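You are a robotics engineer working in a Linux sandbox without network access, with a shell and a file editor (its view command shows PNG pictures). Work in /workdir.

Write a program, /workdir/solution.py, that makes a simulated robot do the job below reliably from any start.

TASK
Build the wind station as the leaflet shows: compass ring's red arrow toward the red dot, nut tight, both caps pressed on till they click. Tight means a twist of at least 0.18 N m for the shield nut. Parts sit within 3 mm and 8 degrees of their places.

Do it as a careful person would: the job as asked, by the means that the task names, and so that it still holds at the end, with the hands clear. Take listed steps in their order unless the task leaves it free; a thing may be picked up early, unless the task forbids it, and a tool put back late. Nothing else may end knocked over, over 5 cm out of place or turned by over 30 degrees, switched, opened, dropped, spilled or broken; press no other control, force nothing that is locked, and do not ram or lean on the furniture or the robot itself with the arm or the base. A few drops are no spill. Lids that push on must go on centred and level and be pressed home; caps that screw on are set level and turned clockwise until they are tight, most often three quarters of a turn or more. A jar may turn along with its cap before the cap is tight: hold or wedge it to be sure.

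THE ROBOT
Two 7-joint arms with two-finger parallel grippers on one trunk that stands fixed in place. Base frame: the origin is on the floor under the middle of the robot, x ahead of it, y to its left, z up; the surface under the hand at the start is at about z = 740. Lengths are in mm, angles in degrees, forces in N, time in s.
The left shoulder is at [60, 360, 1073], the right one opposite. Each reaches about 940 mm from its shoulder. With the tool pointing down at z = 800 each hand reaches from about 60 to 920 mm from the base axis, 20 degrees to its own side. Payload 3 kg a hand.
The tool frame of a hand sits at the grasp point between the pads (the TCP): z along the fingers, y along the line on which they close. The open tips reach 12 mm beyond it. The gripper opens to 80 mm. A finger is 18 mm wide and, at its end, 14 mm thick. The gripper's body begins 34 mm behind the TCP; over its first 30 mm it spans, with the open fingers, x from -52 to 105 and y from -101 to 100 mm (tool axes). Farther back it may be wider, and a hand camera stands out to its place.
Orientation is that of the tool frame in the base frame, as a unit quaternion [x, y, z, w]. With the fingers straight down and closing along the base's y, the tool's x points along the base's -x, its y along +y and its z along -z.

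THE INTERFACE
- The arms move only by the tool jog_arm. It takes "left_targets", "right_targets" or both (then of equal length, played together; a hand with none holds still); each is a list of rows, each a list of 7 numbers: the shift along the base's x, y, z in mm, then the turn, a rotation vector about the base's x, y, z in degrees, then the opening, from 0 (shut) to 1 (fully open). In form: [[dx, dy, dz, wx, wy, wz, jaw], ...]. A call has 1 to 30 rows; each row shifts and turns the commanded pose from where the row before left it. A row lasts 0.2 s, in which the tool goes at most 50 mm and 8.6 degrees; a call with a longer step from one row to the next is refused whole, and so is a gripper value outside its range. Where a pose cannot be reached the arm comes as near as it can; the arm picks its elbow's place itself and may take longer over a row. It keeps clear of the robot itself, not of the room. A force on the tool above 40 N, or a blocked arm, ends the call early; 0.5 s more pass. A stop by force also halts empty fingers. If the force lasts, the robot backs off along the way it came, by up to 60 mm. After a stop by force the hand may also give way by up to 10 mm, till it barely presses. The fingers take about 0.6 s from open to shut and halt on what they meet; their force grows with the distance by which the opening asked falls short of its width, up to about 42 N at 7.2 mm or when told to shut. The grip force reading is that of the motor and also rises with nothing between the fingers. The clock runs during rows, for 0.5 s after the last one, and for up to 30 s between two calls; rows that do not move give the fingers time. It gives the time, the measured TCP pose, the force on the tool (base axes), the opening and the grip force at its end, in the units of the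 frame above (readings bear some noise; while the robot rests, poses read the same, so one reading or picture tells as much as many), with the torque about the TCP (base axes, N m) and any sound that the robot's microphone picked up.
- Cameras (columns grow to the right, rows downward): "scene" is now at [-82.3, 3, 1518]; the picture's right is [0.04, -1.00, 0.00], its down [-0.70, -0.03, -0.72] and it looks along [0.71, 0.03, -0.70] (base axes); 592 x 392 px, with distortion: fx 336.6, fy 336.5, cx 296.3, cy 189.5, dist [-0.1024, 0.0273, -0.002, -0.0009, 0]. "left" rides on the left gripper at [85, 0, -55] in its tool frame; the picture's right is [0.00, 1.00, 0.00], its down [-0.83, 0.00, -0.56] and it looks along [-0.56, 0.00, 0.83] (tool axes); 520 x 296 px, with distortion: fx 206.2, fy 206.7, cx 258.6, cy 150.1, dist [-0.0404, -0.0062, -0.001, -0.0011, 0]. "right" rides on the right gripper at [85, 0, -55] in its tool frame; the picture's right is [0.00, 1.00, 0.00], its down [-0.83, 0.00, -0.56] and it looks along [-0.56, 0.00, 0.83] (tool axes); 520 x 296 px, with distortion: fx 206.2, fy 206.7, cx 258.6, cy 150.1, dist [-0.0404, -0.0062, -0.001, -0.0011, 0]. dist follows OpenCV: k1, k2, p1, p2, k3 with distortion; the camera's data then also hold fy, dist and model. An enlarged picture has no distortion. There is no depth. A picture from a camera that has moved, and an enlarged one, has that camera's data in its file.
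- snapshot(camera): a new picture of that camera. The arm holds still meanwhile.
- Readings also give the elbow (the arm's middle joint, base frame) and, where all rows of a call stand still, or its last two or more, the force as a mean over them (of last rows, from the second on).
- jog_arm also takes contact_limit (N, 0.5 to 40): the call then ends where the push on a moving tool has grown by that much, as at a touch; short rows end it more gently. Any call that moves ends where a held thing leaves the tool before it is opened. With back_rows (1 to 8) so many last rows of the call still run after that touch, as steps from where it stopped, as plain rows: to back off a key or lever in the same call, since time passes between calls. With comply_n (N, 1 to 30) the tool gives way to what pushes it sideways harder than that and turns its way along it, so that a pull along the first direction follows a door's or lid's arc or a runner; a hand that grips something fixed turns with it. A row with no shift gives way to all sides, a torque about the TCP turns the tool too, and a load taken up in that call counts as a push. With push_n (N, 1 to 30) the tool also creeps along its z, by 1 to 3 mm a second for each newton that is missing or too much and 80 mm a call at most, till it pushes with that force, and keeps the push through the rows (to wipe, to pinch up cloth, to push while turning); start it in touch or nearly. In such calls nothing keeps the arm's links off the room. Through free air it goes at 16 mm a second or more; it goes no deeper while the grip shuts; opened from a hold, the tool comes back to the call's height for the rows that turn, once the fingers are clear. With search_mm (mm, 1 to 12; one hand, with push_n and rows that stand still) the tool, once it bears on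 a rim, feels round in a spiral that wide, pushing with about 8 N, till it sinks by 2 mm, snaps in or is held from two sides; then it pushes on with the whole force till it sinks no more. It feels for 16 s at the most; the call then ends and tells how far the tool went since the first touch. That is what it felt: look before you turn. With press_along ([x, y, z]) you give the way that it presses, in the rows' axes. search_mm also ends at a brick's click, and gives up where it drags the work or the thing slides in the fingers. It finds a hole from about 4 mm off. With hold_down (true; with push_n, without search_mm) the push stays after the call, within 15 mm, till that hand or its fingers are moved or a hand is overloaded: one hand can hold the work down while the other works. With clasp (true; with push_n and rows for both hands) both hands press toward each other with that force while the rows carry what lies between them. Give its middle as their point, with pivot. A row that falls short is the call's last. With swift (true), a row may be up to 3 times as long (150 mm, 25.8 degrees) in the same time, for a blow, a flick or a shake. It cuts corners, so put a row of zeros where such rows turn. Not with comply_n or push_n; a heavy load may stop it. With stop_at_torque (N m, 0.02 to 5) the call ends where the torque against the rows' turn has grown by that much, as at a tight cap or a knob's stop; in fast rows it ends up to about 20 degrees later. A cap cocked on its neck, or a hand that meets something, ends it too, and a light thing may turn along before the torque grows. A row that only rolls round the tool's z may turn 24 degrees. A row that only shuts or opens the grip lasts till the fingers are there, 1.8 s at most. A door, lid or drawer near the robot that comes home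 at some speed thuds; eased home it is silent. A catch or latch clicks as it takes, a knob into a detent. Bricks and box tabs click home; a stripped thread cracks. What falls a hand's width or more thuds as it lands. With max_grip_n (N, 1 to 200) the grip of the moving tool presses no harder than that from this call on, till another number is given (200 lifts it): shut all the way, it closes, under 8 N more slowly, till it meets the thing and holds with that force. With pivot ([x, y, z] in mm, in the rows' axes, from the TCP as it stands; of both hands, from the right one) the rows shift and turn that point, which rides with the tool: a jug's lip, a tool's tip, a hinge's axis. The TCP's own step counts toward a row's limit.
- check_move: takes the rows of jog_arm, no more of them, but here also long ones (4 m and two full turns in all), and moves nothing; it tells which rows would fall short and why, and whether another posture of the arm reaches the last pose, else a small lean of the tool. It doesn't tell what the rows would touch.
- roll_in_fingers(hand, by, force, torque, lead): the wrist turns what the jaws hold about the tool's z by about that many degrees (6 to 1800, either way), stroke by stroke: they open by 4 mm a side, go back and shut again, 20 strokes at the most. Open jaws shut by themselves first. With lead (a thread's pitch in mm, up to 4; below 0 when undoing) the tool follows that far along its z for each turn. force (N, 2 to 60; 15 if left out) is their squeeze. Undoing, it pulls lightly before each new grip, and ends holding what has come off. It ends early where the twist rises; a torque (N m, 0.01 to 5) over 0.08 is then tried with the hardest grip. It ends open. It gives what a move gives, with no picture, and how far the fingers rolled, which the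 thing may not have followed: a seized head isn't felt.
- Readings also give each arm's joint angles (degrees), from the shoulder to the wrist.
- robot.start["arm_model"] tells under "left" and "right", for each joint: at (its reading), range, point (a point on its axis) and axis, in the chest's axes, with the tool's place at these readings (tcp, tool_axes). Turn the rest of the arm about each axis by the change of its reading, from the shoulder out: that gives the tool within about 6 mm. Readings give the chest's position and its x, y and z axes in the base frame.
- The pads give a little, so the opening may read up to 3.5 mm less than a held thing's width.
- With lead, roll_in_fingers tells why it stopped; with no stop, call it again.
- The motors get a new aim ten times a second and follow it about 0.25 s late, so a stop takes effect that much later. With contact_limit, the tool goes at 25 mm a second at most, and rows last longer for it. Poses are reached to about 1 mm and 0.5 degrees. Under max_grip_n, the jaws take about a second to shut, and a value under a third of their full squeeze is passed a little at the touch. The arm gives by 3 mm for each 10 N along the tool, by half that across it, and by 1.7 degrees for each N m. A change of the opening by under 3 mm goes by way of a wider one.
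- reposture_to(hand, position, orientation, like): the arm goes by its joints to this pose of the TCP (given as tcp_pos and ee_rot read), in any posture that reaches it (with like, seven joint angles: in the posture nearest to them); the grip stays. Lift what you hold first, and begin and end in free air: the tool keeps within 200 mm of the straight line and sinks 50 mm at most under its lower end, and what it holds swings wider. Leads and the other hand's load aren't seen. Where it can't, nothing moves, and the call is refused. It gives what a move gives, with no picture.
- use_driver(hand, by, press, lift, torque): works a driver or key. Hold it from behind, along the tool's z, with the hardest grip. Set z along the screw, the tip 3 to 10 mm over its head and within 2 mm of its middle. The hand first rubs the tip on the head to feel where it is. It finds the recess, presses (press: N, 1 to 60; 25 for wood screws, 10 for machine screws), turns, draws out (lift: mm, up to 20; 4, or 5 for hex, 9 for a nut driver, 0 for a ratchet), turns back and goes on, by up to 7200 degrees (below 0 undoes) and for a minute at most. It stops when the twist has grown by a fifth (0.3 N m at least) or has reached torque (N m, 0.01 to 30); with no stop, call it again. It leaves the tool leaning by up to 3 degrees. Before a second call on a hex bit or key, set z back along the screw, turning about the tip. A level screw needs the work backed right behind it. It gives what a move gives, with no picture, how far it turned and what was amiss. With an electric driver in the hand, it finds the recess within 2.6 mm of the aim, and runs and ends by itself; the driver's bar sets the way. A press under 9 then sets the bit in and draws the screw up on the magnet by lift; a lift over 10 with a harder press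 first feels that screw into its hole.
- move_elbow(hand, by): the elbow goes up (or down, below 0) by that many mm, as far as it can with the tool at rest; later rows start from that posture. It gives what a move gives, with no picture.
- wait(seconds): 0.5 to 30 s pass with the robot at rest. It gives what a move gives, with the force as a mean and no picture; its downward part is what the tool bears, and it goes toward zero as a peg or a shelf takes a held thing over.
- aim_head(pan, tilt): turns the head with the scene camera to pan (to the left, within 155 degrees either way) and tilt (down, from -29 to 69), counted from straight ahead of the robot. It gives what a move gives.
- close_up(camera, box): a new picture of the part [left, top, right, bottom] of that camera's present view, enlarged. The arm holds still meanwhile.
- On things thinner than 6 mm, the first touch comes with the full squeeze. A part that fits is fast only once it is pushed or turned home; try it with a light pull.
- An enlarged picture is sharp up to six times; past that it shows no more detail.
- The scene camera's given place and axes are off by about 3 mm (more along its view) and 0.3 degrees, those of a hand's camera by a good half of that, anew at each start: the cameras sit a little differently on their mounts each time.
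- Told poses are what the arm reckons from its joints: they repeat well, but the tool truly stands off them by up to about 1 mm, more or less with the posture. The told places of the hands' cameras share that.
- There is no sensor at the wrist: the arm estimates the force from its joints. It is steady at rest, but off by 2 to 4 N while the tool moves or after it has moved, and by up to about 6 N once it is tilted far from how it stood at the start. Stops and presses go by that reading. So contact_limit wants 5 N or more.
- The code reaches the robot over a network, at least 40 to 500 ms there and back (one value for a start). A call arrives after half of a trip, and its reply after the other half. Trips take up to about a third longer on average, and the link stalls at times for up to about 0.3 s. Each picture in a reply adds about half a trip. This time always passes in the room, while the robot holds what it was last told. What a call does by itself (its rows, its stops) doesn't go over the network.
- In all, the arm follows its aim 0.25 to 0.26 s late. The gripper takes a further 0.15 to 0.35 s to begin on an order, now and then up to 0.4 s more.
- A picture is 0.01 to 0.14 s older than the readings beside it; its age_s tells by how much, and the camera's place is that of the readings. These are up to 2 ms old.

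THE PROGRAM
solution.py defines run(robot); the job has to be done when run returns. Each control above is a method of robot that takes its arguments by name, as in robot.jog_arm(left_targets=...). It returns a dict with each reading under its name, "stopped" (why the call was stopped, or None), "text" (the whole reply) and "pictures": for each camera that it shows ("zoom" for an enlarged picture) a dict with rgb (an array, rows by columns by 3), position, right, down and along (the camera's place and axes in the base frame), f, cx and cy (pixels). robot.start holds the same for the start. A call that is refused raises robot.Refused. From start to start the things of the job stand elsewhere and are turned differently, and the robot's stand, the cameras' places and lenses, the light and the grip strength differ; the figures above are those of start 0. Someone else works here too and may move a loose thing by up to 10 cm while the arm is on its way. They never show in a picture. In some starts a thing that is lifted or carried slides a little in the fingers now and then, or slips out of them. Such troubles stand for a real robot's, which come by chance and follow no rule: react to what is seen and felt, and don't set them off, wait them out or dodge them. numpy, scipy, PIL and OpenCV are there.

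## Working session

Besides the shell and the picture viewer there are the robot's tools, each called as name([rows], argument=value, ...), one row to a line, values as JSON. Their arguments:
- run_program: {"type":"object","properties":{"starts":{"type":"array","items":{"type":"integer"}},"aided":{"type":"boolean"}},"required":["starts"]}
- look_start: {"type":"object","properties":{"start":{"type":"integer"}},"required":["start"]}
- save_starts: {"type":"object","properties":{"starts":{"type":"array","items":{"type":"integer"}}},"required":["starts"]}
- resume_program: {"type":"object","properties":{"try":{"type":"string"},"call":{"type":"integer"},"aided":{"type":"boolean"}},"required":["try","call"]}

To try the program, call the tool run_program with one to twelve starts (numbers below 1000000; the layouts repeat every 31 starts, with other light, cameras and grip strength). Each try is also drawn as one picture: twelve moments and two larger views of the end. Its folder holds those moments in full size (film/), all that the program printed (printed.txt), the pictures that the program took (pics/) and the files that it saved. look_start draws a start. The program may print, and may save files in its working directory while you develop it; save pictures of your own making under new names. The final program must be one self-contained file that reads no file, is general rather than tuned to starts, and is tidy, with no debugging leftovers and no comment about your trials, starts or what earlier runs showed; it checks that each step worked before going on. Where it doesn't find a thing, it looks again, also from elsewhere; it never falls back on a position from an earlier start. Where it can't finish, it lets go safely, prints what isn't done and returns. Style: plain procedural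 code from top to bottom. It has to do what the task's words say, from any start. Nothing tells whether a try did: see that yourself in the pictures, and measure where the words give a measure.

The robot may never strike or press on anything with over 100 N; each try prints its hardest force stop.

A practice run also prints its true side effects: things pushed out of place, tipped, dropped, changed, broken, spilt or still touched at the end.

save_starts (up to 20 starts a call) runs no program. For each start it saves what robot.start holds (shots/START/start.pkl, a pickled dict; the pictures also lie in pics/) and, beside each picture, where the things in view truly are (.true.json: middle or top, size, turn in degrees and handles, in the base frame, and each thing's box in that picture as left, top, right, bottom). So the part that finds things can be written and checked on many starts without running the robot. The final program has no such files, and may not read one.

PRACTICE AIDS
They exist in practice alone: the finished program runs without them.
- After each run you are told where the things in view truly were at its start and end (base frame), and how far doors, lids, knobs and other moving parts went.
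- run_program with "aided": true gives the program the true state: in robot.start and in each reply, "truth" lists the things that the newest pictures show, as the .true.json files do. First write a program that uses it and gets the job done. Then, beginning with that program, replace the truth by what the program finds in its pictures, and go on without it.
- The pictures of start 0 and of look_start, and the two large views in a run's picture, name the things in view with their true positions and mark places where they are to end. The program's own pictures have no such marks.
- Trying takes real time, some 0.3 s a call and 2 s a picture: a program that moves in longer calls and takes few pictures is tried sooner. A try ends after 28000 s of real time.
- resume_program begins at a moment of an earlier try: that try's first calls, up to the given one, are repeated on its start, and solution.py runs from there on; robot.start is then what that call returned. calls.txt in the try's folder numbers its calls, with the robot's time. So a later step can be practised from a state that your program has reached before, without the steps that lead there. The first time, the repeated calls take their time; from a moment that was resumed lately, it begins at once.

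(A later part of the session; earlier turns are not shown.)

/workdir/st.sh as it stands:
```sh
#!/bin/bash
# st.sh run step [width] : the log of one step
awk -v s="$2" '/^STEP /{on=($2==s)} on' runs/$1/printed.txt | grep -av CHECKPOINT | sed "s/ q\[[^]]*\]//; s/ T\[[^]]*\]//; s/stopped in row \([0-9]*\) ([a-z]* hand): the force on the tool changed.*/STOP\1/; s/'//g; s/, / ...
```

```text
CHECKPOINT end clock 981.0




























































































































































































































































































































































































































































































































































































































































































































































































































































































































































































































































































































































































































































































































































































































































































































































































































































































































































































































































































































































































































































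































































































































































































































































































































 TROUBLES [(6, 'row 1 steps farther than a row can; nothing moved')] step 22

start 8: the program ran to its end; ended at 1031 s after 504 calls; force stops 0; side effects: none; picture: runs/017_start8/film.png
truly, at the start (base frame, mm): spindle bearing middle [621.0, 38.0, 753.0], turned -86.0 degrees; spindle bearing middle [624.0, -12.0, 753.0], turned -86.0 degrees; rotor hub middle [631.0, 122.0, 752.0], turned -99.0 degrees; wind scoop middle [771.0, 311.0, 775.0], turned 102.0 degrees; wind scoop middle [845.0, 327.0, 775.0], turned 102.0 degrees; wind scoop middle [918.0, 343.0, 775.0], turned 102.0 degrees; compass ring middle [622.0, -198.0, 745.0], turned -39.0 degrees; vane hub middle [623.0, -300.0, 752.0], turned -99.0 degrees; vane tail middle [867.0, -387.0, 785.0], turned -67.0 degrees; vane pointer middle [808.0, -400.0, 768.0], turned -67.0 degrees; shield plate middle [732.0, 101.0, 751.0], turned -79.0 degrees; shield plate middle [717.0, -28.0, 751.0], turned -110.0 degrees; shield plate middle [708.0, -128.0, 751.0], turned -92.0 degrees; shield roof middle [724.0, -253.0, 751.0], turned -101.0 degrees; spindle cap middle [627.0, -62.0, 758.0], turned -86.0 degrees; spindle cap middle [630.0, -112.0, 758.0], turned -86.0 degrees
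truly, at the end (base frame, mm): spindle bearing middle [829.0, 101.0, 809.0], turned -70.0 degrees; spindle bearing middle [828.0, -169.0, 809.0], turned -33.0 degrees; rotor hub middle [833.0, 103.0, 825.0], turned 29.0 degrees; wind scoop middle [882.0, 123.0, 836.0], turned 29.0 degrees; wind scoop middle [784.0, 135.0, 836.0], turned 149.0 degrees; wind scoop middle [822.0, 44.0, 836.0], turned -91.0 degrees; compass ring middle [828.0, -169.0, 783.0], turned 90.0 degrees; vane hub middle [828.0, -169.0, 825.0], turned -91.0 degrees; vane tail middle [828.0, -227.0, 846.0], turned -91.0 degrees; vane pointer middle [829.0, -123.0, 829.0], turned 89.0 degrees; shield plate middle [828.0, -34.0, 812.0], turned -95.0 degrees; shield plate middle [828.0, -33.0, 794.0], turned -33.0 degrees; shield plate middle [828.0, -34.0, 776.0], turned -93.0 degrees; shield roof middle [828.0, -34.0, 830.0], turned -87.0 degrees; spindle cap middle [829.0, 101.0, 846.0], turned -71.0 degrees; spindle cap middle [828.0, -169.0, 846.0], turned -71.0 degrees
-37, -11, 19, 145, 5, 46, -132] {'seconds': 0.5} 
CHECKPOINT end clock 1030.6











































































































































































































































































































































































































































































































































































































































































































































































































































































































































































































































































































































































































































































































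
















































































































































































































































































































































































































































































































































































































































































































































































































































































































































































































































































 TROUBLES [(2, 'the shield plate is not where it was'), (6, 'row 1 steps farther than a row can; nothing moved')] step 22

start 9: the program ran to its end; ended at 982 s after 454 calls; force stops 0; side effects: none; picture: runs/017_start9/film.png
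truly, at the start (base frame, mm): spindle bearing middle [650.0, 52.0, 753.0], turned -98.0 degrees; spindle bearing middle [643.0, 2.0, 753.0], turned -98.0 degrees; rotor hub middle [638.0, 138.0, 752.0], turned -96.0 degrees; wind scoop middle [642.0, 301.0, 775.0], turned 101.0 degrees; wind scoop middle [715.0, 315.0, 775.0], turned 101.0 degrees; wind scoop middle [789.0, 330.0, 775.0], turned 101.0 degrees; compass ring middle [615.0, -193.0, 745.0], turned -58.0 degrees; vane hub middle [643.0, -285.0, 752.0], turned -126.0 degrees; vane tail middle [906.0, -284.0, 785.0], turned -58.0 degrees; vane pointer middle [848.0, -305.0, 768.0], turned -58.0 degrees; shield plate middle [727.0, 60.0, 751.0], turned -100.0 degrees; shield plate middle [727.0, -28.0, 751.0], turned -97.0 degrees; shield plate middle [723.0, -111.0, 751.0], turned -89.0 degrees; shield roof middle [751.0, -285.0, 751.0], turned -87.0 degrees; spindle cap middle [636.0, -47.0, 758.0], turned -98.0 degrees; spindle cap middle [630.0, -97.0, 758.0], turned -98.0 degrees
truly, at the end (base frame, mm): spindle bearing middle [829.0, 101.0, 809.0], turned -78.0 degrees; spindle bearing middle [828.0, -169.0, 809.0], turned -27.0 degrees; rotor hub middle [833.0, 103.0, 825.0], turned 30.0 degrees; wind scoop middle [881.0, 124.0, 836.0], turned 30.0 degrees; wind scoop middle [783.0, 134.0, 836.0], turned 150.0 degrees; wind scoop middle [823.0, 44.0, 836.0], turned -90.0 degrees; compass ring middle [828.0, -169.0, 783.0], turned 90.0 degrees; vane hub middle [828.0, -169.0, 825.0], turned -91.0 degrees; vane tail middle [827.0, -227.0, 846.0], turned -91.0 degrees; vane pointer middle [829.0, -123.0, 829.0], turned 89.0 degrees; shield plate middle [828.0, -34.0, 812.0], turned -116.0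 degrees; shield plate middle [828.0, -34.0, 794.0], turned -98.0 degrees; shield plate middle [828.0, -34.0, 776.0], turned -90.0 degrees; shield roof middle [828.0, -34.0, 830.0], turned -73.0 degrees; spindle cap middle [829.0, 101.0, 846.0], turned -83.0 degrees; spindle cap middle [828.0, -169.0, 846.0], turned -37.0 degrees
 46, -132]  
  982.4 r wai [480.0, -499.6, 980.6] F[0.9, -0.9, -1.4] T[0.06, 0.22, 0.07] w32.0 g0 q[-36, -11, 18, 145, 5, 46, -132] {'seconds': 0.5} 
CHECKPOINT end clock 982.4



































































































































































































































































































































































































































































































































































































































































































































































































































































































































































































































































































































































































































































































































































































































































































































































































































































































































































































































































































































































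
























































































































































































































































































































































































































 TROUBLES None step 22

start 10: the program ran to its end; ended at 1017 s after 508 calls; force stops 0; side effects: none; picture: runs/017_start10/film.png
truly, at the start (base frame, mm): spindle bearing middle [646.0, 78.0, 753.0], turned -100.0 degrees; spindle bearing middle [636.0, 29.0, 753.0], turned -100.0 degrees; rotor hub middle [738.0, 189.0, 752.0], turned -98.0 degrees; wind scoop middle [714.0, 324.0, 775.0], turned 100.0 degrees; wind scoop middle [788.0, 337.0, 775.0], turned 100.0 degrees; wind scoop middle [862.0, 349.0, 775.0], turned 100.0 degrees; compass ring middle [614.0, -169.0, 745.0], turned -43.0 degrees; vane hub middle [653.0, -311.0, 752.0], turned -73.0 degrees; vane tail middle [883.0, -327.0, 785.0], turned -89.0 degrees; vane pointer middle [822.0, -316.0, 768.0], turned -90.0 degrees; shield plate middle [726.0, 108.0, 751.0], turned -89.0 degrees; shield plate middle [722.0, -46.0, 751.0], turned -87.0 degrees; shield plate middle [717.0, -174.0, 751.0], turned -88.0 degrees; shield roof middle [736.0, -284.0, 751.0], turned -78.0 degrees; spindle cap middle [627.0, -20.0, 758.0], turned -100.0 degrees; spindle cap middle [618.0, -69.0, 758.0], turned -100.0 degrees
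truly, at the end (base frame, mm): spindle bearing middle [831.0, 102.0, 809.0], turned -101.0 degrees; spindle bearing middle [828.0, -168.0, 809.0], turned -119.0 degrees; rotor hub middle [835.0, 104.0, 825.0], turned 28.0 degrees; wind scoop middle [884.0, 123.0, 836.0], turned 28.0 degrees; wind scoop middle [786.0, 137.0, 836.0], turned 148.0 degrees; wind scoop middle [823.0, 45.0, 836.0], turned -92.0 degrees; compass ring middle [828.0, -168.0, 783.0], turned 89.0 degrees; vane hub middle [828.0, -168.0, 825.0], turned -92.0 degrees; vane tail middle [827.0, -227.0, 846.0], turned -91.0 degrees; vane pointer middle [830.0, -122.0, 829.0], turned 88.0 degrees; shield plate middle [830.0, -33.0, 812.0], turned -105.0 degrees; shield plate middle [830.0, -33.0, 794.0], turned -90.0 degrees; shield plate middle [829.0, -33.0, 776.0], turned -90.0 degrees; shield roof middle [830.0, -33.0, 830.0], turned -64.0 degrees; spindle cap middle [831.0, 102.0, 846.0], turned -86.0 degrees; spindle cap middle [828.0, -168.0, 846.0], turned -117.0 degrees
, -0.6, 0.0] T[0.06, 0.03, -0.01] w32.0 g0 q[-36, -11, 18, 145, 5, 45, -132] {'seconds': 0.5} 
CHECKPOINT end clock 1017.3


























































































































































































































































































































































































































































































































































































































































































































































































































































































































































































































































































































































































































































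

































































































































































































































































































































































































































































































































































































































































































































































































































































































































































































































































































































 TROUBLES [(6, 'row 1 steps farther than a row can; nothing moved')] step 22

start 11: the program ran to its end; ended at 997 s after 473 calls; force stops 0; side effects: none; picture: runs/017_start11/film.png
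truly, at the start (base frame, mm): spindle bearing middle [618.0, 85.0, 753.0], turned -89.0 degrees; spindle bearing middle [619.0, 35.0, 753.0], turned -89.0 degrees; rotor hub middle [671.0, 155.0, 752.0], turned -91.0 degrees; wind scoop middle [675.0, 268.0, 775.0], turned 101.0 degrees; wind scoop middle [749.0, 283.0, 775.0], turned 101.0 degrees; wind scoop middle [822.0, 297.0, 775.0], turned 101.0 degrees; compass ring middle [616.0, -174.0, 745.0], turned -63.0 degrees; vane hub middle [665.0, -280.0, 752.0], turned -75.0 degrees; vane tail middle [843.0, -402.0, 785.0], turned -69.0 degrees; vane pointer middle [783.0, -413.0, 768.0], turned -69.0 degrees; shield plate middle [716.0, 66.0, 751.0], turned -96.0 degrees; shield plate middle [723.0, -23.0, 751.0], turned -87.0 degrees; shield plate middle [727.0, -132.0, 751.0], turned -107.0 degrees; shield roof middle [765.0, -258.0, 751.0], turned -87.0 degrees; spindle cap middle [620.0, -15.0, 758.0], turned -89.0 degrees; spindle cap middle [622.0, -65.0, 758.0], turned -89.0 degrees
truly, at the end (base frame, mm): spindle bearing middle [829.0, 103.0, 809.0], turned -84.0 degrees; spindle bearing middle [829.0, -167.0, 809.0], turned -123.0 degrees; rotor hub middle [834.0, 105.0, 825.0], turned 30.0 degrees; wind scoop middle [882.0, 125.0, 836.0], turned 30.0 degrees; wind scoop middle [784.0, 136.0, 836.0], turned 150.0 degrees; wind scoop middle [823.0, 46.0, 836.0], turned -90.0 degrees; compass ring middle [829.0, -168.0, 783.0], turned 90.0 degrees; vane hub middle [829.0, -167.0, 825.0], turned -92.0 degrees; vane tail middle [828.0, -226.0, 846.0], turned -92.0 degrees; vane pointer middle [831.0, -121.0, 829.0], turned 88.0 degrees; shield plate middle [829.0, -33.0, 812.0], turned -112.0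 degrees; shield plate middle [829.0, -32.0, 794.0], turned -88.0 degrees; shield plate middle [829.0, -33.0, 776.0], turned -108.0 degrees; shield roof middle [829.0, -32.0, 830.0], turned -73.0 degrees; spindle cap middle [830.0, 103.0, 846.0], turned -74.0 degrees; spindle cap middle [829.0, -167.0, 846.0], turned -44.0 degrees
.6, 0.0, 0.4] T[-0.01, 0.21, -0.2] w32.4 g0 q[-51, -12, 32, 145, 9, 46, -135] {'seconds': 0.5} 
CHECKPOINT end clock 996.5
























































































































































































































































































































































































































































































































































































































































































































































































































































































































































































































































































































































































































































































































































































































































































































































































































































































































































































































































































































































































































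



































































































































































































































































































































































 TROUBLES [(6, 'row 1 steps farther than a row can; nothing moved')] step 22

start 31: the program ran to its end; ended at 967 s after 516 calls; force stops 0; side effects: none; picture: runs/017_start31/film.png
truly, at the start (base frame, mm): spindle bearing middle [636.0, 63.0, 753.0], turned -98.0 degrees; spindle bearing middle [629.0, 14.0, 753.0], turned -98.0 degrees; rotor hub middle [624.0, 155.0, 752.0], turned -76.0 degrees; wind scoop middle [709.0, 313.0, 775.0], turned 102.0 degrees; wind scoop middle [782.0, 328.0, 775.0], turned 102.0 degrees; wind scoop middle [855.0, 344.0, 775.0], turned 102.0 degrees; compass ring middle [627.0, -185.0, 745.0], turned -45.0 degrees; vane hub middle [658.0, -304.0, 752.0], turned -79.0 degrees; vane tail middle [962.0, -305.0, 785.0], turned -106.0 degrees; vane pointer middle [907.0, -277.0, 768.0], turned -106.0 degrees; shield plate middle [717.0, 106.0, 751.0], turned -82.0 degrees; shield plate middle [731.0, -36.0, 751.0], turned -78.0 degrees; shield plate middle [730.0, -131.0, 751.0], turned -103.0 degrees; shield roof middle [824.0, -305.0, 751.0], turned -104.0 degrees; spindle cap middle [621.0, -35.0, 758.0], turned -98.0 degrees; spindle cap middle [614.0, -85.0, 758.0], turned -98.0 degrees
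truly, at the end (base frame, mm): spindle bearing middle [832.0, 103.0, 809.0], turned -105.0 degrees; spindle bearing middle [831.0, -167.0, 809.0], turned -136.0 degrees; rotor hub middle [828.0, 106.0, 825.0], turned 147.0 degrees; wind scoop middle [886.0, 123.0, 836.0], turned 27.0 degrees; wind scoop middle [788.0, 140.0, 836.0], turned 147.0 degrees; wind scoop middle [823.0, 47.0, 836.0], turned -93.0 degrees; compass ring middle [831.0, -166.0, 783.0], turned 90.0 degrees; vane hub middle [831.0, -166.0, 825.0], turned -92.0 degrees; vane tail middle [830.0, -225.0, 846.0], turned -92.0 degrees; vane pointer middle [833.0, -120.0, 829.0], turned 88.0 degrees; shield plate middle [832.0, -31.0, 812.0], turned -97.0 degrees; shield plate middle [832.0, -32.0, 794.0], turned -79.0 degrees; shield plate middle [832.0, -31.0, 776.0], turned -103.0 degrees; shield roof middle [832.0, -31.0, 830.0], turned -90.0 degrees; spindle cap middle [832.0, 104.0, 846.0], turned -84.0 degrees; spindle cap middle [831.0, -166.0, 846.0], turned -114.0 degrees
 46, -137]  
  966.5 r wai [480.1, -499.3, 980.4] F[0.7, 1.4, 0.9] T[0.06, 0.03, -0.09] w31.8 g0 q[-56, -13, 38, 145, 11, 46, -137] {'seconds': 0.5} 
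CHECKPOINT end clock 966.5




























































































































































































































































































































































































































































































































































































































































































































































































































































































































































































































































































































































































































































































































































































































































































































































































































































































































































































































































































































































































































































































































































































































































































































































































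 TROUBLES None step 22

start 32: the program ran to its end; ended at 343 s after 136 calls; force stops 0; side effects: none; picture: runs/017_start32/film.png
truly, at the start (base frame, mm): spindle bearing middle [596.0, 71.0, 753.0], turned -85.0 degrees; spindle bearing middle [600.0, 21.0, 753.0], turned -85.0 degrees; rotor hub middle [613.0, 167.0, 752.0], turned -85.0 degrees; wind scoop middle [665.0, 311.0, 775.0], turned 83.0 degrees; wind scoop middle [740.0, 302.0, 775.0], turned 83.0 degrees; wind scoop middle [814.0, 292.0, 775.0], turned 83.0 degrees; compass ring middle [629.0, -180.0, 745.0], turned -53.0 degrees; vane hub middle [772.0, -390.0, 752.0], turned -59.0 degrees; vane tail middle [928.0, -333.0, 785.0], turned -59.0 degrees; vane pointer middle [870.0, -354.0, 768.0], turned -59.0 degrees; shield plate middle [731.0, 72.0, 751.0], turned -84.0 degrees; shield plate middle [731.0, -25.0, 751.0], turned -81.0 degrees; shield plate middle [736.0, -115.0, 751.0], turned -90.0 degrees; shield roof middle [690.0, -293.0, 751.0], turned -91.0 degrees; spindle cap middle [604.0, -28.0, 758.0], turned -85.0 degrees; spindle cap middle [609.0, -78.0, 758.0], turned -85.0 degrees
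truly, at the end (base frame, mm): spindle bearing middle [596.0, 71.0, 753.0], turned -85.0 degrees; spindle bearing middle [600.0, 21.0, 753.0], turned -85.0 degrees; rotor hub middle [613.0, 167.0, 752.0], turned -85.0 degrees; wind scoop middle [665.0, 311.0, 775.0], turned 83.0 degrees; wind scoop middle [740.0, 302.0, 775.0], turned 83.0 degrees; wind scoop middle [814.0, 292.0, 775.0], turned 83.0 degrees; compass ring middle [629.0, -180.0, 745.0], turned -53.0 degrees; vane hub middle [772.0, -390.0, 752.0], turned -59.0 degrees; vane tail middle [928.0, -333.0, 785.0], turned -59.0 degrees; vane pointer middle [870.0, -354.0, 768.0], turned -59.0 degrees; shield plate middle [830.0, -30.0, 812.0], turned -98.0 degrees; shield plate middle [830.0, -30.0, 794.0], turned -81.0 degrees; shield plate middle [830.0, -30.0, 776.0], turned -91.0 degrees; shield roof middle [830.0, -30.0, 830.0], turned 121.0 degrees; spindle cap middle [604.0, -28.0, 758.0], turned -85.0 degrees; spindle cap middle [609.0, -78.0, 758.0], turned -85.0 degrees



























































































































































































































































































































































































































































































































































































































































































































































































































































































































































































































































































































































































































































































































































































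

















































































































































































































































































































































































































































































































































































































































































































































































































































































































































































 TROUBLES [(4, 'the shield roof does not sit in its place'), (4, 'no shield roof is in sight'), (4, 'no shield roof is in sight'), (4, 'no shield roof is in sight'), ('CRASH', "Mishap('too many troubles')")] step 4

start 34: the program ran to its end; ended at 1121 s after 512 calls; force stops 0; side effects: none; picture: runs/017_start34/film.png
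truly, at the start (base frame, mm): spindle bearing middle [638.0, 56.0, 753.0], turned -92.0 degrees; spindle bearing middle [637.0, 6.0, 753.0], turned -92.0 degrees; rotor hub middle [640.0, 134.0, 752.0], turned -101.0 degrees; wind scoop middle [760.0, 321.0, 775.0], turned 93.0 degrees; wind scoop middle [835.0, 325.0, 775.0], turned 93.0 degrees; wind scoop middle [910.0, 329.0, 775.0], turned 93.0 degrees; compass ring middle [616.0, -182.0, 745.0], turned -54.0 degrees; vane hub middle [645.0, -331.0, 752.0], turned -74.0 degrees; vane tail middle [900.0, -297.0, 785.0], turned -101.0 degrees; vane pointer middle [843.0, -274.0, 768.0], turned -101.0 degrees; shield plate middle [725.0, 48.0, 751.0], turned -89.0 degrees; shield plate middle [722.0, -41.0, 751.0], turned -89.0 degrees; shield plate middle [735.0, -192.0, 751.0], turned -86.0 degrees; shield roof middle [730.0, -299.0, 751.0], turned -89.0 degrees; spindle cap middle [635.0, -44.0, 758.0], turned -92.0 degrees; spindle cap middle [633.0, -94.0, 758.0], turned -92.0 degrees
truly, at the end (base frame, mm): spindle bearing middle [830.0, 100.0, 809.0], turned -74.0 degrees; spindle bearing middle [826.0, -170.0, 809.0], turned -38.0 degrees; rotor hub middle [835.0, 102.0, 825.0], turned 27.0 degrees; wind scoop middle [883.0, 120.0, 836.0], turned 27.0 degrees; wind scoop middle [786.0, 136.0, 836.0], turned 147.0 degrees; wind scoop middle [821.0, 44.0, 836.0], turned -93.0 degrees; compass ring middle [826.0, -170.0, 783.0], turned 89.0 degrees; vane hub middle [826.0, -170.0, 825.0], turned -92.0 degrees; vane tail middle [825.0, -228.0, 846.0], turned -92.0 degrees; vane pointer middle [828.0, -123.0, 829.0], turned 88.0 degrees; shield plate middle [828.0, -35.0, 812.0], turned -105.0 degrees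; shield plate middle [828.0, -35.0, 794.0], turned -91.0 degrees; shield plate middle [828.0, -35.0, 776.0], turned -87.0 degrees; shield roof middle [828.0, -35.0, 830.0], turned -76.0 degrees; spindle cap middle [830.0, 100.0, 846.0], turned -79.0 degrees; spindle cap middle [826.0, -170.0, 846.0], turned -48.0 degrees
, 0.8, -1.1] T[-0.05, 0.0, -0.12] w32.0 g0 q[-34, -11, 16, 145, 4, 45, -132] {'seconds': 0.5} 
CHECKPOINT end clock 1120.8

































































































































































































































































































































































































































































































































































































































































































































































































































































































































































































































































































































































































































































































































































































































































































































































































































































































































































































































































































































































































































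


























































































































































































































































































































































 TROUBLES [(6, 'row 1 steps farther than a row can; nothing moved')] step 22

start 7: the program ran to its end; ended at 1155 s after 537 calls; force stops 0; side effects: none; picture: runs/017_start7/film.png
truly, at the start (base frame, mm): spindle bearing middle [645.0, 46.0, 753.0], turned -96.0 degrees; spindle bearing middle [640.0, -4.0, 753.0], turned -96.0 degrees; rotor hub middle [666.0, 172.0, 752.0], turned -94.0 degrees; wind scoop middle [793.0, 305.0, 775.0], turned 118.0 degrees; wind scoop middle [859.0, 340.0, 775.0], turned 118.0 degrees; wind scoop middle [926.0, 375.0, 775.0], turned 118.0 degrees; compass ring middle [628.0, -197.0, 745.0], turned -66.0 degrees; vane hub middle [622.0, -286.0, 752.0], turned -59.0 degrees; vane tail middle [895.0, -319.0, 785.0], turned -92.0 degrees; vane pointer middle [836.0, -305.0, 768.0], turned -92.0 degrees; shield plate middle [727.0, 91.0, 751.0], turned -96.0 degrees; shield plate middle [728.0, -20.0, 751.0], turned -93.0 degrees; shield plate middle [721.0, -163.0, 751.0], turned -94.0 degrees; shield roof middle [746.0, -285.0, 751.0], turned -90.0 degrees; spindle cap middle [635.0, -54.0, 758.0], turned -96.0 degrees; spindle cap middle [630.0, -103.0, 758.0], turned -96.0 degrees
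truly, at the end (base frame, mm): spindle bearing middle [830.0, 102.0, 809.0], turned -79.0 degrees; spindle bearing middle [829.0, -168.0, 809.0], turned -45.0 degrees; rotor hub middle [835.0, 104.0, 825.0], turned 28.0 degrees; wind scoop middle [883.0, 123.0, 836.0], turned 28.0 degrees; wind scoop middle [785.0, 137.0, 836.0], turned 148.0 degrees; wind scoop middle [822.0, 45.0, 836.0], turned -92.0 degrees; compass ring middle [830.0, -168.0, 783.0], turned 89.0 degrees; vane hub middle [830.0, -168.0, 825.0], turned -91.0 degrees; vane tail middle [829.0, -226.0, 846.0], turned -91.0 degrees; vane pointer middle [831.0, -121.0, 829.0], turned 89.0 degrees; shield plate middle [830.0, -33.0, 812.0], turned -122.0 degrees; shield plate middle [830.0, -33.0, 794.0], turned -94.0 degrees; shield plate middle [830.0, -33.0, 776.0], turned -95.0 degrees; shield roof middle [830.0, -33.0, 830.0], turned -77.0 degrees; spindle cap middle [830.0, 102.0, 846.0], turned -81.0 degrees; spindle cap middle [829.0, -168.0, 846.0], turned -81.0 degrees
3, 1.4, -1.4] T[0.08, -0.08, 0.0] w32.0 g0 q[-36, -11, 18, 145, 5, 46, -132] {'seconds': 0.5} 
CHECKPOINT end clock 1155.0





























































































































































































































































































































































































































































































































































































































































































































































































































































































































































































































































































































































































































































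






























































































































































































































































































































































































































































































































































































































































































































































































































































































































































































































































































































 TROUBLES [(6, 'row 1 steps farther than a row can; nothing moved')] step 22

start 35: the program ran to its end; ended at 1225 s after 628 calls; force stops 0; side effects: none; picture: runs/017_start35/film.png
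truly, at the start (base frame, mm): spindle bearing middle [628.0, 37.0, 753.0], turned -94.0 degrees; spindle bearing middle [625.0, -13.0, 753.0], turned -94.0 degrees; rotor hub middle [728.0, 159.0, 752.0], turned -104.0 degrees; wind scoop middle [721.0, 298.0, 775.0], turned 80.0 degrees; wind scoop middle [795.0, 285.0, 775.0], turned 80.0 degrees; wind scoop middle [869.0, 271.0, 775.0], turned 80.0 degrees; compass ring middle [643.0, -198.0, 745.0], turned -52.0 degrees; vane hub middle [578.0, -220.0, 752.0], turned -88.0 degrees; vane tail middle [924.0, -387.0, 785.0], turned -79.0 degrees; vane pointer middle [862.0, -386.0, 768.0], turned -79.0 degrees; shield plate middle [710.0, 50.0, 751.0], turned -92.0 degrees; shield plate middle [734.0, -47.0, 751.0], turned -91.0 degrees; shield plate middle [725.0, -125.0, 751.0], turned -90.0 degrees; shield roof middle [732.0, -300.0, 751.0], turned -68.0 degrees; spindle cap middle [622.0, -63.0, 758.0], turned -94.0 degrees; spindle cap middle [619.0, -113.0, 758.0], turned -94.0 degrees
truly, at the end (base frame, mm): spindle bearing middle [830.0, 103.0, 809.0], turned -77.0 degrees; spindle bearing middle [830.0, -167.0, 809.0], turned -41.0 degrees; rotor hub middle [830.0, 99.0, 825.0], turned -91.0 degrees; wind scoop middle [883.0, 126.0, 836.0], turned 29.0 degrees; wind scoop middle [785.0, 137.0, 836.0], turned 149.0 degrees; wind scoop middle [823.0, 47.0, 836.0], turned -91.0 degrees; compass ring middle [830.0, -166.0, 783.0], turned 90.0 degrees; vane hub middle [830.0, -167.0, 825.0], turned -92.0 degrees; vane tail middle [829.0, -225.0, 846.0], turned -92.0 degrees; vane pointer middle [831.0, -120.0, 829.0], turned 88.0 degrees; shield plate middle [830.0, -31.0, 812.0], turned -107.0 degrees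; shield plate middle [830.0, -31.0, 794.0], turned -91.0 degrees; shield plate middle [830.0, -31.0, 776.0], turned -91.0 degrees; shield roof middle [830.0, -31.0, 830.0], turned -55.0 degrees; spindle cap middle [830.0, 104.0, 846.0], turned -79.0 degrees; spindle cap middle [829.0, -166.0, 846.0], turned -79.0 degrees




























































































































































































































































































































































































































































































































































































































































































































































































































































































































































































































































































































































































































































































































































































































































































































































































































































































































































































































































































































































































































































































































































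













































































































































































 TROUBLES [(6, 'row 1 steps farther than a row can; nothing moved'), (7, 'the compass ring does not go down to its seat'), (7, 'a move of the right hand was stopped in row 7 (right hand): the held thing left the tool; the commanded pose i')] step 22
```

```bash
cd /workdir; echo "== 2"; ./st.sh 017_start2 8 210 | head -n 17; echo "== 5"; ./st.sh 017_start5 4 130 | head -n 8;  ./st.sh 017_start5 11 230 | head -n 18; echo "== 32"; ./st.sh 017_start32 4 130 | head -n 32
```

```text
== 2
STEP 8 mount [right,bearing]
PLAN right bearing 7.4 [626.43 19.60 765.02 | y-45.0 p-22.0 r180.0] [830.98 -168.14 821.04 | y-0.1 p-22.0 r180.0]
468.6 r [626.5,19.7,815.7] F[0.7,-1.0,1.4] w79.9 g0  
FIT 57 bearing 0.84 [627.66 20.79 749.92 | y0.0 p0.0 r0.0] d=[2.5,-0.1,-0.1,0.0,0.0,0.0] none
472.7 r [628.9,19.4,765.0] F[-0.2,-0.2,2.5] w36.0 g0 {cl9} 
473.9 r [628.9,19.5,765.0] F[0.2,0.0,2.4] w20.2 g38  
475.4 r [629.2,19.8,791.3] F[0.2,-1.1,0.5] w0.0 g29  
476.3 r [629.2,19.8,791.4] F[-0.2,-0.5,0.9] w0.0 g29  stopped in row 2 (right hand): the held thing left the tool; the commanded 
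Trouble: a move of the right hand was stopped in row 2 (right hand): the held thing left the tool; the commanded pose is now the measured one
477.3 r wai [629.3,19.8,791.4] F[-0.2,-0.4,0.3] w0.0 g29 {seconds: 0.5} 
480.7 r [628.7,19.6,929.8] F[0.1,-0.2,0.5] w12.0 g0  
484.0 r [479.6,-500.4,979.7] F[0.3,0.6,0.4] w12.0 g0  
STOCK 58 2 [(tray,[628.0,-4.0],0.84),(scoop rack,[708.0,266.0],0.75)]
STOCK 59 1 [(vane rack,[933.0,-352.0],0.73)]
STOCK 60 11 [(vane hub,[618.0,-338.0],0.89),(rotor hub,[669.0,161.0],0.86),(cap,[637.0,-79.0],0.73),(cap,[631.0,-29.0],0.71),(scoop,[636.0,247.0],0.66),(scoop,[708.0,267.0],0.64),(scoop,[780.0,287.0],0.59),(tai
PLAN right bearing 7.6 [626.17 21.80 765.02 | y45.0 p-22.0 r180.0] [830.98 -168.14 821.04 | y-0.1 p-22.0 r180.0]
501.5 r [626.3,21.2,815.2] F[-1.1,-1.1,0.4] w79.9 g0  
== 5
STEP 4 mount [right,shield roof]
PLAN right shield roof 8.0 [757.62 -272.60 765.85 | y0.0 p-28.0 r180.0] [829.99 -30.66 843.80 | y14.6 p-28.0 r180.0]
151.8 r [757.1,-272.4,815.5] F[0.5,-0.9,0.3] w80.1 g0  
FIT 24 shield roof 0.77 [758.64 -271.91 739.52 | y0.0 p0.0 r0.0] d=[1.7,0.7,-0.5,0.0,0.0,0.0] none
157.0 r [759.7,-272.3,765.7] F[0.8,0.7,-0.7] w33.3 g0 {cl9} 
158.6 r [759.6,-272.4,765.6] F[0.7,0.2,-0.8] w0.0 g28  
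Trouble: the fingers missed the shield roof
160.1 r wai [759.6,-272.4,765.6] F[0.6,0.1,-0.9] w0.0 g28 {seconds: 0.5} 
STEP 11 mount [right,vane hub]
PLAN right vane hub 7.4 [645.11 -320.93 765.15 | y-72.7 p-20.0 r180.0] [829.29 -169.32 837.19 | y14.7 p-20.0 r180.0]
704.6 l [479.7,500.3,979.8] F[1.1,-0.4,-1.1] w80.1 g0  
707.8 r [644.8,-320.6,814.6] F[2.2,-0.5,0.4] w79.8 g0  
FIT 71 vane hub 0.90 [646.45 -317.76 739.72 | y107.0 p0.0 r0.0] d=[2.0,1.1,-0.3,0.0,0.0,-0.3] none
713.0 r [647.3,-320.1,764.2] F[2.2,-0.2,0.7] w33.0 g0 {cl9} 
714.8 r [647.2,-320.1,764.3] F[1.4,-0.7,0.0] w17.4 g39  
716.8 r [647.5,-319.8,790.4] F[2.1,-1.9,-0.2] w17.4 g40  
720.2 r [750.8,-214.8,864.7] F[0.4,-0.8,1.2] w0.0 g30  stopped in row 12 (right hand): the held thing left the tool; the commanded
Trouble: a move of the right hand was stopped in row 12 (right hand): the held thing left the tool; the commanded pose is now the measured one
721.6 r wai [750.4,-214.6,863.9] F[1.3,-1.4,0.7] w0.0 g30 {seconds: 0.5} 
724.4 r [750.0,-214.6,930.6] F[0.4,-0.2,-1.2] w12.0 g0  
727.6 r [480.1,-499.7,980.3] F[2.5,-0.5,0.3] w12.0 g0  
STOCK 72 2 [(tray,[602.0,-13.0],0.88),(scoop rack,[796.0,310.0],0.86)]
STOCK 73 1 [(vane rack,[877.0,-350.0],0.78)]
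STOCK 74 8 [(vane hub,[691.0,-268.0],0.82),(cap,[604.0,-38.0],0.74),(cap,[607.0,-88.0],0.72),(tail,[902.0,-332.0],0.68),(scoop,[732.0,347.0],0.6),(scoop,[863.0,274.0],0.58),(scoop,[797.0,311.0],0.56),(pointer,[854.0,-369.0],0.43)]
PLAN right vane hub 7.7 [693.15 -269.36 765.15 | y-38.5 p-20.0 r180.0] [829.29 -169.32 837.19 | y14.7 p-20.0 r180.0]
744.3 r [693.1,-270.0,815.6] F[1.5,-1.7,1.1] w80.1 g0  
== 32
STEP 4 mount [right,shield roof]
PLAN right shield roof 8.0 [691.25 -295.11 765.85 | y0.0 p-28.0 r180.0] [830.23 -34.50 845.74 | y14.6 p-28.0 r180.0]
163.0 r [691.3,-295.3,816.2] F[0.6,-0.8,0.8] w80.0 g0  
FIT 24 shield roof 0.72 [690.50 -292.66 740.18 | y0.0 p0.0 r0.0] d=[-0.0,2.4,0.2,0.0,0.0,0.0] none
167.0 r [691.4,-292.8,766.3] F[-0.4,-0.5,4.8] w33.1 g0 {cl9} 
168.2 r [691.4,-292.8,766.2] F[0.0,0.1,3.5] w18.3 g25  
169.9 r [691.5,-292.6,791.6] F[0.7,0.3,1.3] w18.3 g25  
172.9 r [783.8,-46.7,894.1] F[-0.4,-0.3,2.6] w18.3 g25  
FIT 25 beam 0.65 [829.51 -36.14 740.89 | y-90.5 p0.0 r0.0] d=[-0.0,-1.5,0.0,0.0,0.0,-0.1] none
174.7 r [830.3,-36.2,890.5] F[0.5,-1.2,2.7] w18.3 g25  
FIT 26 shield roof 0.84 [-12.98 -0.05 22.99 | y0.2 p-28.2 r180.0] d=[0.0,0.1,0.4,0.0,-0.2,0.1] none
FIT 27 shield roof 0.83 [-13.01 -0.06 23.03 | y0.2 p-28.3 r-180.0] d=[0.0,0.1,0.5,0.0,-0.2,0.1] none
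GOAL [830.06 -36.00 846.28 | y14.8 p-28.2 r179.9]
177.0 r [830.0,-36.5,880.7] F[0.2,1.0,0.6] w18.3 g25 {cl9} 
178.1 r [830.2,-35.4,880.5] F[-0.2,2.3,2.3] w18.3 g25  
179.1 r [830.2,-35.4,880.5] F[-0.4,2.1,2.3] w18.3 g25  
180.2 r [830.3,-36.5,881.6] F[-0.8,1.3,0.9] w18.3 g26  
182.2 r [830.0,-36.7,877.4] F[1.6,2.2,3.4] w18.3 g25 {cl8} STOP6
199.5 r [827.1,-47.5,875.4] F[2.9,-0.5,8.1] w18.3 g25 {push_n: 6,press_along: [0,0,-1],search_mm: 3.5} 
>> the right tool went since the first touch: [-3.3,-11.0,-1.8]
201.1 r [826.0,-48.3,872.0] F[1.1,-0.2,0.2] w17.9 g25 {cl8} STOP5
218.4 r [815.1,-48.8,863.2] F[-5.2,4.7,8.1] w17.9 g25 {push_n: 6,press_along: [0,0,-1],search_mm: 3.5} 
>> the right tool went since the first touch: [-11.2,-0.1,-8.4]
219.8 r [815.6,-49.1,863.3] F[-1.0,-0.5,3.3] w17.8 g25 {cl8} STOP4
232.9 r [807.3,-52.9,859.9] F[1.1,-2.0,9.9] w17.7 g25 {push_n: 6,press_along: [0,0,-1],search_mm: 3.5} 
>> the right tool went since the first touch: [-8.5,-3.7,-3.6]
234.5 r [806.9,-52.3,858.7] F[0.3,2.6,3.7] w17.7 g25 {cl8} STOP5
251.8 r [807.4,-53.3,858.4] F[-2.2,3.0,7.7] w17.7 g25 {push_n: 6,press_along: [0,0,-1],search_mm: 3.5} 
>> the right tool went since the first touch: [0.7,-1.0,-0.4]
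PART [-22.0,-16.1,12.1,2.6,-1.6,13.0]
253.9 r [807.9,-54.2,887.7] F[-0.3,0.2,0.9] w17.7 g25  
255.2 r [783.2,-48.2,894.1] F[-0.2,2.4,1.9] w17.7 g25  
```

```bash
cd /workdir && echo "== 35"; ./st.sh 017_start35 7 125 | grep -av "STOCK.*rack" | head -n 125
```

```text
== 35
STEP 7 mount [right,compass ring]
PLAN right compass ring 6.9 [645.54 -198.66 756.16 | y-126.3 p-35.0 r-180.0] [830.15 -165.87 794.32 | y15.0 p-35.0 r180.0]
466.7 r [645.6,-199.0,806.4] F[1.1,-2.2,1.1] w80.0 g0  
FIT 50 compass ring 0.94 [643.01 -197.71 740.16 | y38.3 p0.0 r0.0] d=[-2.2,1.4,0.2,0.0,0.0,-0.4] none
470.4 r [644.0,-197.5,755.9] F[0.9,-1.2,0.2] w72.0 g0 {cl9} 
472.1 r [643.6,-197.3,755.8] F[0.0,-0.9,-0.1] w57.4 g31  
473.6 r [643.5,-197.4,782.0] F[-0.2,-0.5,-1.1] w57.4 g30  
478.6 r [783.9,-177.4,879.8] F[-0.9,1.2,-0.1] w56.5 g29  
FIT 51 beam 0.73 [830.81 -31.11 740.16 | y-90.2 p0.0 r0.0] d=[0.1,-0.4,0.0,0.0,0.0,-0.2] none
480.3 r [829.9,-165.8,876.5] F[0.1,1.0,-0.2] w56.5 g28  
FIT 52 compass ring 0.49 [-9.07 -0.10 13.37 | y-162.7 p34.2 r-170.2] d=[-0.6,-0.3,0.2,-0.0,-0.3,0.2] none
FIT 53 compass ring 0.50 [-9.40 -0.08 13.57 | y-162.5 p35.0 r-169.9] d=[-1.0,-0.3,0.4,-0.0,-1.1,0.2] none
GOAL [830.06 -166.25 794.32 | y14.2 p-35.4 r179.8]
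484.1 r [830.0,-166.2,824.5] F[1.1,1.4,0.1] w56.5 g28 {cl9} 
486.1 r [830.3,-166.4,821.3] F[0.3,1.3,2.8] w56.5 g28 {cl8} STOP7
496.0 r [832.6,-165.7,819.6] F[-0.5,1.8,2.0] w55.9 g27 {push_n: 6,press_along: [0,0,-1],search_mm: 3.5} stopped in row 5 (rig
>> the right tool went since the first touch: [2.3,0.7,-1.7]
497.4 r [833.0,-165.7,819.3] F[0.8,0.9,1.4] w56.1 g27 {cl8} STOP4
502.8 r [833.2,-165.5,818.7] F[3.0,1.5,0.0] w55.9 g27 {push_n: 6,press_along: [0,0,-1],search_mm: 3.5} stopped in row 5 (righ
>> the right tool went since the first touch: [0.1,0.0,-0.6]
504.2 r [833.3,-165.6,818.6] F[2.7,0.3,-0.8] w55.9 g27 {cl8} STOP4
508.5 r [833.1,-165.6,818.4] F[0.0,0.5,0.0] w55.9 g27 {push_n: 6,press_along: [0,0,-1],search_mm: 3.5} stopped in row 5 (righ
>> the right tool went since the first touch: [-0.1,-0.1,-0.2]
509.9 r [833.2,-165.6,818.4] F[1.1,1.5,1.2] w55.9 g26 {cl8} STOP4
514.1 r [833.3,-165.8,818.2] F[-0.4,2.0,1.4] w56.1 g27 {push_n: 6,press_along: [0,0,-1],search_mm: 3.5} stopped in row 5 (rig
>> the right tool went since the first touch: [0.1,-0.1,-0.1]
PART [3.5,0.6,23.9,0.5,-0.9,3.5]
516.9 r [833.1,-165.9,877.3] F[0.9,0.2,-0.4] w56.1 g27  
518.0 r [783.1,-178.4,879.7] F[0.0,-0.1,-0.4] w56.1 g27  
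FIT 54 beam 0.72 [830.80 -30.73 740.16 | y-90.3 p0.0 r0.0] d=[-0.0,0.4,0.0,0.0,0.0,-0.1] none
519.7 r [828.9,-165.8,877.5] F[-1.5,0.0,0.4] w56.1 g28  
FIT 55 compass ring 0.33 [-9.99 -0.44 13.65 | y-162.6 p34.7 r-170.0] d=[-0.9,-0.3,0.3,-0.0,-0.5,-0.0] none
FIT 56 compass ring 0.51 [-10.58 -0.37 11.22 | y-157.6 p49.7 r-162.7] d=[-1.5,-0.3,-2.2,0.0,-16.5,0.0] none
521.7 r [827.1,-167.0,876.9] F[-0.7,0.3,-0.7] w56.1 g27  
FIT 57 compass ring 0.50 [-10.44 -0.36 11.17 | y-157.6 p49.8 r-162.7] d=[0.1,0.0,-0.0,0.0,-0.1,0.0] none
FIT 58 compass ring 0.50 [-10.57 -0.36 11.19 | y-157.1 p50.8 r-162.0] d=[0.0,0.0,-0.0,0.0,-1.2,-0.0] none
GOAL [827.82 -166.60 793.26 | y14.2 p-52.0 r179.7]
525.5 r [827.5,-166.8,823.4] F[-1.2,0.9,-0.3] w55.9 g27 {cl9} 
527.5 r [828.3,-167.1,820.6] F[-0.5,0.5,1.7] w55.9 g27 {cl8} STOP7
536.8 r [819.6,-168.7,818.8] F[0.9,1.1,0.7] w55.9 g27 {push_n: 6,press_along: [0,0,-1],search_mm: 3.5} stopped in row 5 (righ
>> the right tool went since the first touch: [-8.6,-1.6,-1.9]
538.3 r [819.7,-168.6,818.6] F[0.9,1.1,0.7] w55.9 g27 {cl8} STOP5
555.4 r [820.2,-168.8,818.6] F[-2.8,0.3,6.2] w55.8 g26 {push_n: 6,press_along: [0,0,-1],search_mm: 3.5} 
>> the right tool went since the first touch: [0.6,-0.1,-0.2]
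556.8 r [820.7,-168.6,817.5] F[-0.6,0.2,-0.6] w55.8 g26 {cl8} STOP4
561.2 r [820.6,-168.6,816.3] F[1.1,2.0,0.4] w55.8 g26 {push_n: 6,press_along: [0,0,-1],search_mm: 3.5} stopped in row 5 (righ
>> the right tool went since the first touch: [-0.3,0.0,-0.4]
562.5 r [820.7,-168.6,816.3] F[0.2,1.1,0.3] w55.8 g26 {cl8} STOP4
566.7 r [820.6,-168.7,816.2] F[0.8,0.6,0.8] w55.8 g26 {push_n: 6,press_along: [0,0,-1],search_mm: 3.5} stopped in row 5 (righ
>> the right tool went since the first touch: [-0.1,-0.1,-0.1]
PART [-6.8,-1.7,23.0,0.8,-1.7,3.6]
569.7 r [820.1,-168.9,876.6] F[0.4,0.9,-1.2] w55.8 g26  
571.0 r [781.7,-178.7,879.0] F[0.4,1.7,-0.8] w55.8 g26  
FIT 59 beam 0.74 [829.87 -30.80 740.16 | y-90.1 p0.0 r0.0] d=[-0.9,-0.1,0.0,0.0,0.0,0.2] none
572.6 r [826.9,-166.9,876.1] F[-1.3,1.4,1.1] w55.8 g26  
FIT 60 compass ring 0.19 [-9.37 -0.54 11.20 | y-157.6 p49.8 r-162.7] d=[1.1,-0.2,0.0,0.0,0.0,0.0] none
FIT 61 compass ring 0.52 [-7.01 0.01 12.56 | y-163.5 p30.4 r-171.4] d=[3.4,0.4,1.4,-0.2,20.5,-0.2] none
575.0 r [828.6,-166.0,876.0] F[1.1,1.4,-0.2] w55.8 g26  
FIT 62 compass ring 0.49 [-7.12 0.01 12.65 | y-163.6 p30.5 r-171.3] d=[-0.1,0.0,0.1,-0.1,-0.1,-0.1] none
FIT 63 compass ring 0.50 [-7.08 0.01 12.62 | y-163.5 p30.4 r-171.2] d=[-0.1,-0.0,0.1,-0.1,-0.1,-0.1] none
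GOAL [829.00 -165.98 792.66 | y13.8 p-31.6 r-179.7]
578.8 r [828.5,-166.5,823.0] F[1.0,0.4,-0.2] w55.8 g26 {cl9} 
579.8 r [828.7,-165.6,823.2] F[0.6,-0.4,0.2] w55.8 g26  
580.7 r [829.4,-166.4,823.7] F[0.1,0.9,-0.3] w55.8 g26  
581.7 r [829.2,-165.6,823.7] F[1.3,1.1,1.2] w55.8 g26  
583.6 r [829.1,-165.6,820.4] F[0.3,0.6,1.5] w55.8 g27 {cl8} STOP7
600.8 r [834.1,-165.6,820.5] F[1.2,3.0,4.4] w55.8 g26 {push_n: 6,press_along: [0,0,-1],search_mm: 3.5} 
>> the right tool went since the first touch: [4.4,-0.2,0.0]
602.4 r [833.9,-166.5,820.1] F[0.3,0.8,1.1] w55.8 g25 {cl8} STOP5
619.6 r [832.7,-169.8,820.5] F[0.9,3.2,6.4] w55.8 g26 {push_n: 6,press_along: [0,0,-1],search_mm: 3.5} 
>> the right tool went since the first touch: [-1.5,-3.5,0.4]
621.2 r [833.0,-170.5,820.5] F[1.2,1.1,1.8] w55.8 g26 {cl8} STOP6
638.2 r [832.6,-171.9,820.2] F[-0.3,4.3,5.4] w55.8 g26 {push_n: 6,press_along: [0,0,-1],search_mm: 3.5} 
>> the right tool went since the first touch: [-0.3,-1.3,-0.1]
639.8 r [833.1,-173.1,820.5] F[1.1,1.6,2.1] w55.8 g26 {cl8} STOP5
657.0 r [829.6,-171.5,820.3] F[3.6,0.8,5.6] w55.8 g26 {push_n: 6,press_along: [0,0,-1],search_mm: 3.5} 
>> the right tool went since the first touch: [-3.6,1.8,0.0]
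PART [0.6,-5.5,27.6,0.1,-0.1,-3.3]
659.8 r [829.2,-170.8,872.7] F[-0.5,1.0,0.0] w55.8 g27  
Trouble: the compass ring does not go down to its seat
660.9 r wai [829.1,-170.7,872.4] F[-0.5,0.7,0.1] w55.8 g26 {seconds: 0.5} 
662.2 r [828.8,-169.8,890.2] F[2.1,0.6,0.2] w55.8 g25  
667.0 r [642.5,-196.7,782.7] F[0.1,-0.5,0.0] w55.8 g26  
GOAL [643.32 -197.24 754.66 | y-127.8 p-31.6 r-179.7]
668.4 r [643.5,-196.8,770.8] F[0.4,-1.6,0.5] w55.8 g26 {cl9} 
669.4 r [643.2,-197.0,769.8] F[0.1,-0.1,0.7] w55.8 g26  
671.5 r [643.1,-197.4,755.4] F[0.3,0.2,1.7] w55.8 g25 {cl8} 
PART [-0.2,-0.1,0.7,0.1,-0.0,-0.1]
673.5 r [642.7,-197.5,776.5] F[0.5,-1.5,-1.2] w66.8 g0  
674.8 r [643.0,-197.2,802.5] F[0.8,-0.5,1.0] w79.8 g0  
677.4 r [642.7,-197.0,930.3] F[1.5,-0.4,-0.1] w79.8 g0  
680.1 r [479.8,-499.7,979.6] F[0.5,0.9,0.3] w79.8 g0  
STOCK 66 12 [(vane hub,[579.0,-222.0],0.87),(rotor hub,[729.0,164.0],0.84),(cap,[620.0,-114.0],0.75),(cap,[623.0,-64.0],0.73)
PLAN right compass ring 6.9 [645.23 -198.54 756.16 | y-122.7 p-35.0 r180.0] [829.07 -166.07 794.32 | y29.9 p-35.0 r180.0]
690.4 r [645.3,-197.9,806.2] F[1.7,-0.4,-0.9] w79.8 g0  
FIT 67 compass ring 0.95 [642.65 -197.58 740.21 | y26.9 p0.0 r0.0] d=[-2.3,1.4,0.2,0.0,0.0,-0.4] none
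693.9 r [643.0,-197.1,755.9] F[1.3,-1.3,1.5] w71.8 g0 {cl9} 
695.6 r [643.0,-197.0,755.9] F[1.8,-0.8,1.4] w55.9 g31  
697.1 r [642.9,-196.9,782.4] F[-0.8,-2.3,-0.5] w55.9 g31  
699.0 r [665.7,-196.4,808.9] F[0.6,-0.9,0.3] w0.0 g22  stopped in row 7 (right hand): the held thing left the tool; the comma
Trouble: a move of the right hand was stopped in row 7 (right hand): the held thing left the tool; the commanded pose is now 
700.0 r wai [664.8,-195.4,808.5] F[1.5,-0.8,0.6] w0.0 g22 {seconds: 0.5} 
703.0 r [665.0,-195.5,930.0] F[1.4,-0.8,-0.6] w12.0 g0  
705.5 r [479.9,-500.5,979.8] F[1.5,0.3,-0.1] w12.0 g0  
STOCK 70 12 [(vane hub,[579.0,-222.0],0.88),(rotor hub,[729.0,164.0],0.84),(cap,[620.0,-114.0],0.75),(cap,[623.0,-64.0],0.73)
PLAN right compass ring 6.9 [646.25 -199.44 756.16 | y-119.9 p-35.0 r-180.0] [829.07 -166.07 794.32 | y29.9 p-35.0 r180.0]
716.5 r [646.5,-199.3,806.1] F[0.7,-1.0,0.6] w79.5 g0  
FIT 71 compass ring 0.94 [643.75 -198.86 740.12 | y29.8 p0.0 r0.0] d=[-2.2,1.1,0.1,0.0,0.0,-0.3] none
720.1 r [644.5,-198.9,755.9] F[0.8,-0.8,0.3] w71.5 g0 {cl9} 
722.0 r [644.0,-199.0,756.2] F[0.5,-1.9,0.0] w55.8 g31  
723.6 r [644.0,-198.5,781.8] F[1.4,-1.9,-0.4] w55.8 g31  
728.8 r [787.3,-189.1,880.1] F[-0.4,1.3,-0.7] w55.8 g31  
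FIT 72 beam 0.75 [830.66 -31.05 740.16 | y-90.3 p0.0 r0.0] d=[0.8,-0.3,0.0,0.0,0.0,-0.1] none
730.4 r [829.7,-165.7,876.2] F[0.1,1.7,-1.8] w55.8 g31  
FIT 73 compass ring 0.82 [-9.22 0.05 13.45 | y-145.9 p29.7 r-160.9] d=[-0.0,-0.3,0.3,0.1,-0.0,-0.5] none
FIT 74 compass ring 0.82 [-9.21 0.05 13.45 | y-145.9 p29.8 r-161.0] d=[-0.0,-0.3,0.2,0.2,-0.0,-0.5] none
GOAL [829.96 -166.17 794.47 | y28.6 p-34.9 r-179.5]
733.8 r [830.0,-166.7,824.5] F[1.3,1.2,0.0] w55.8 g30 {cl9} 
734.8 r [829.9,-165.5,825.7] F[0.5,0.5,-0.8] w55.8 g31  
735.7 r [830.1,-166.8,824.4] F[-0.1,0.6,-0.4] w55.8 g31  
736.7 r [829.9,-165.4,825.6] F[-0.2,1.6,-0.2] w55.8 g31  
739.9 r [829.8,-165.8,794.4] F[-2.1,0.0,2.0] w55.8 g31 {cl8} 
PART [-0.2,0.3,-0.1,-0.1,0.1,-0.2]
741.8 r [830.1,-166.2,815.7] F[-0.2,1.2,-0.2] w66.8 g0  
743.2 r [829.7,-165.9,840.5] F[0.1,1.1,1.5] w79.8 g0  
```

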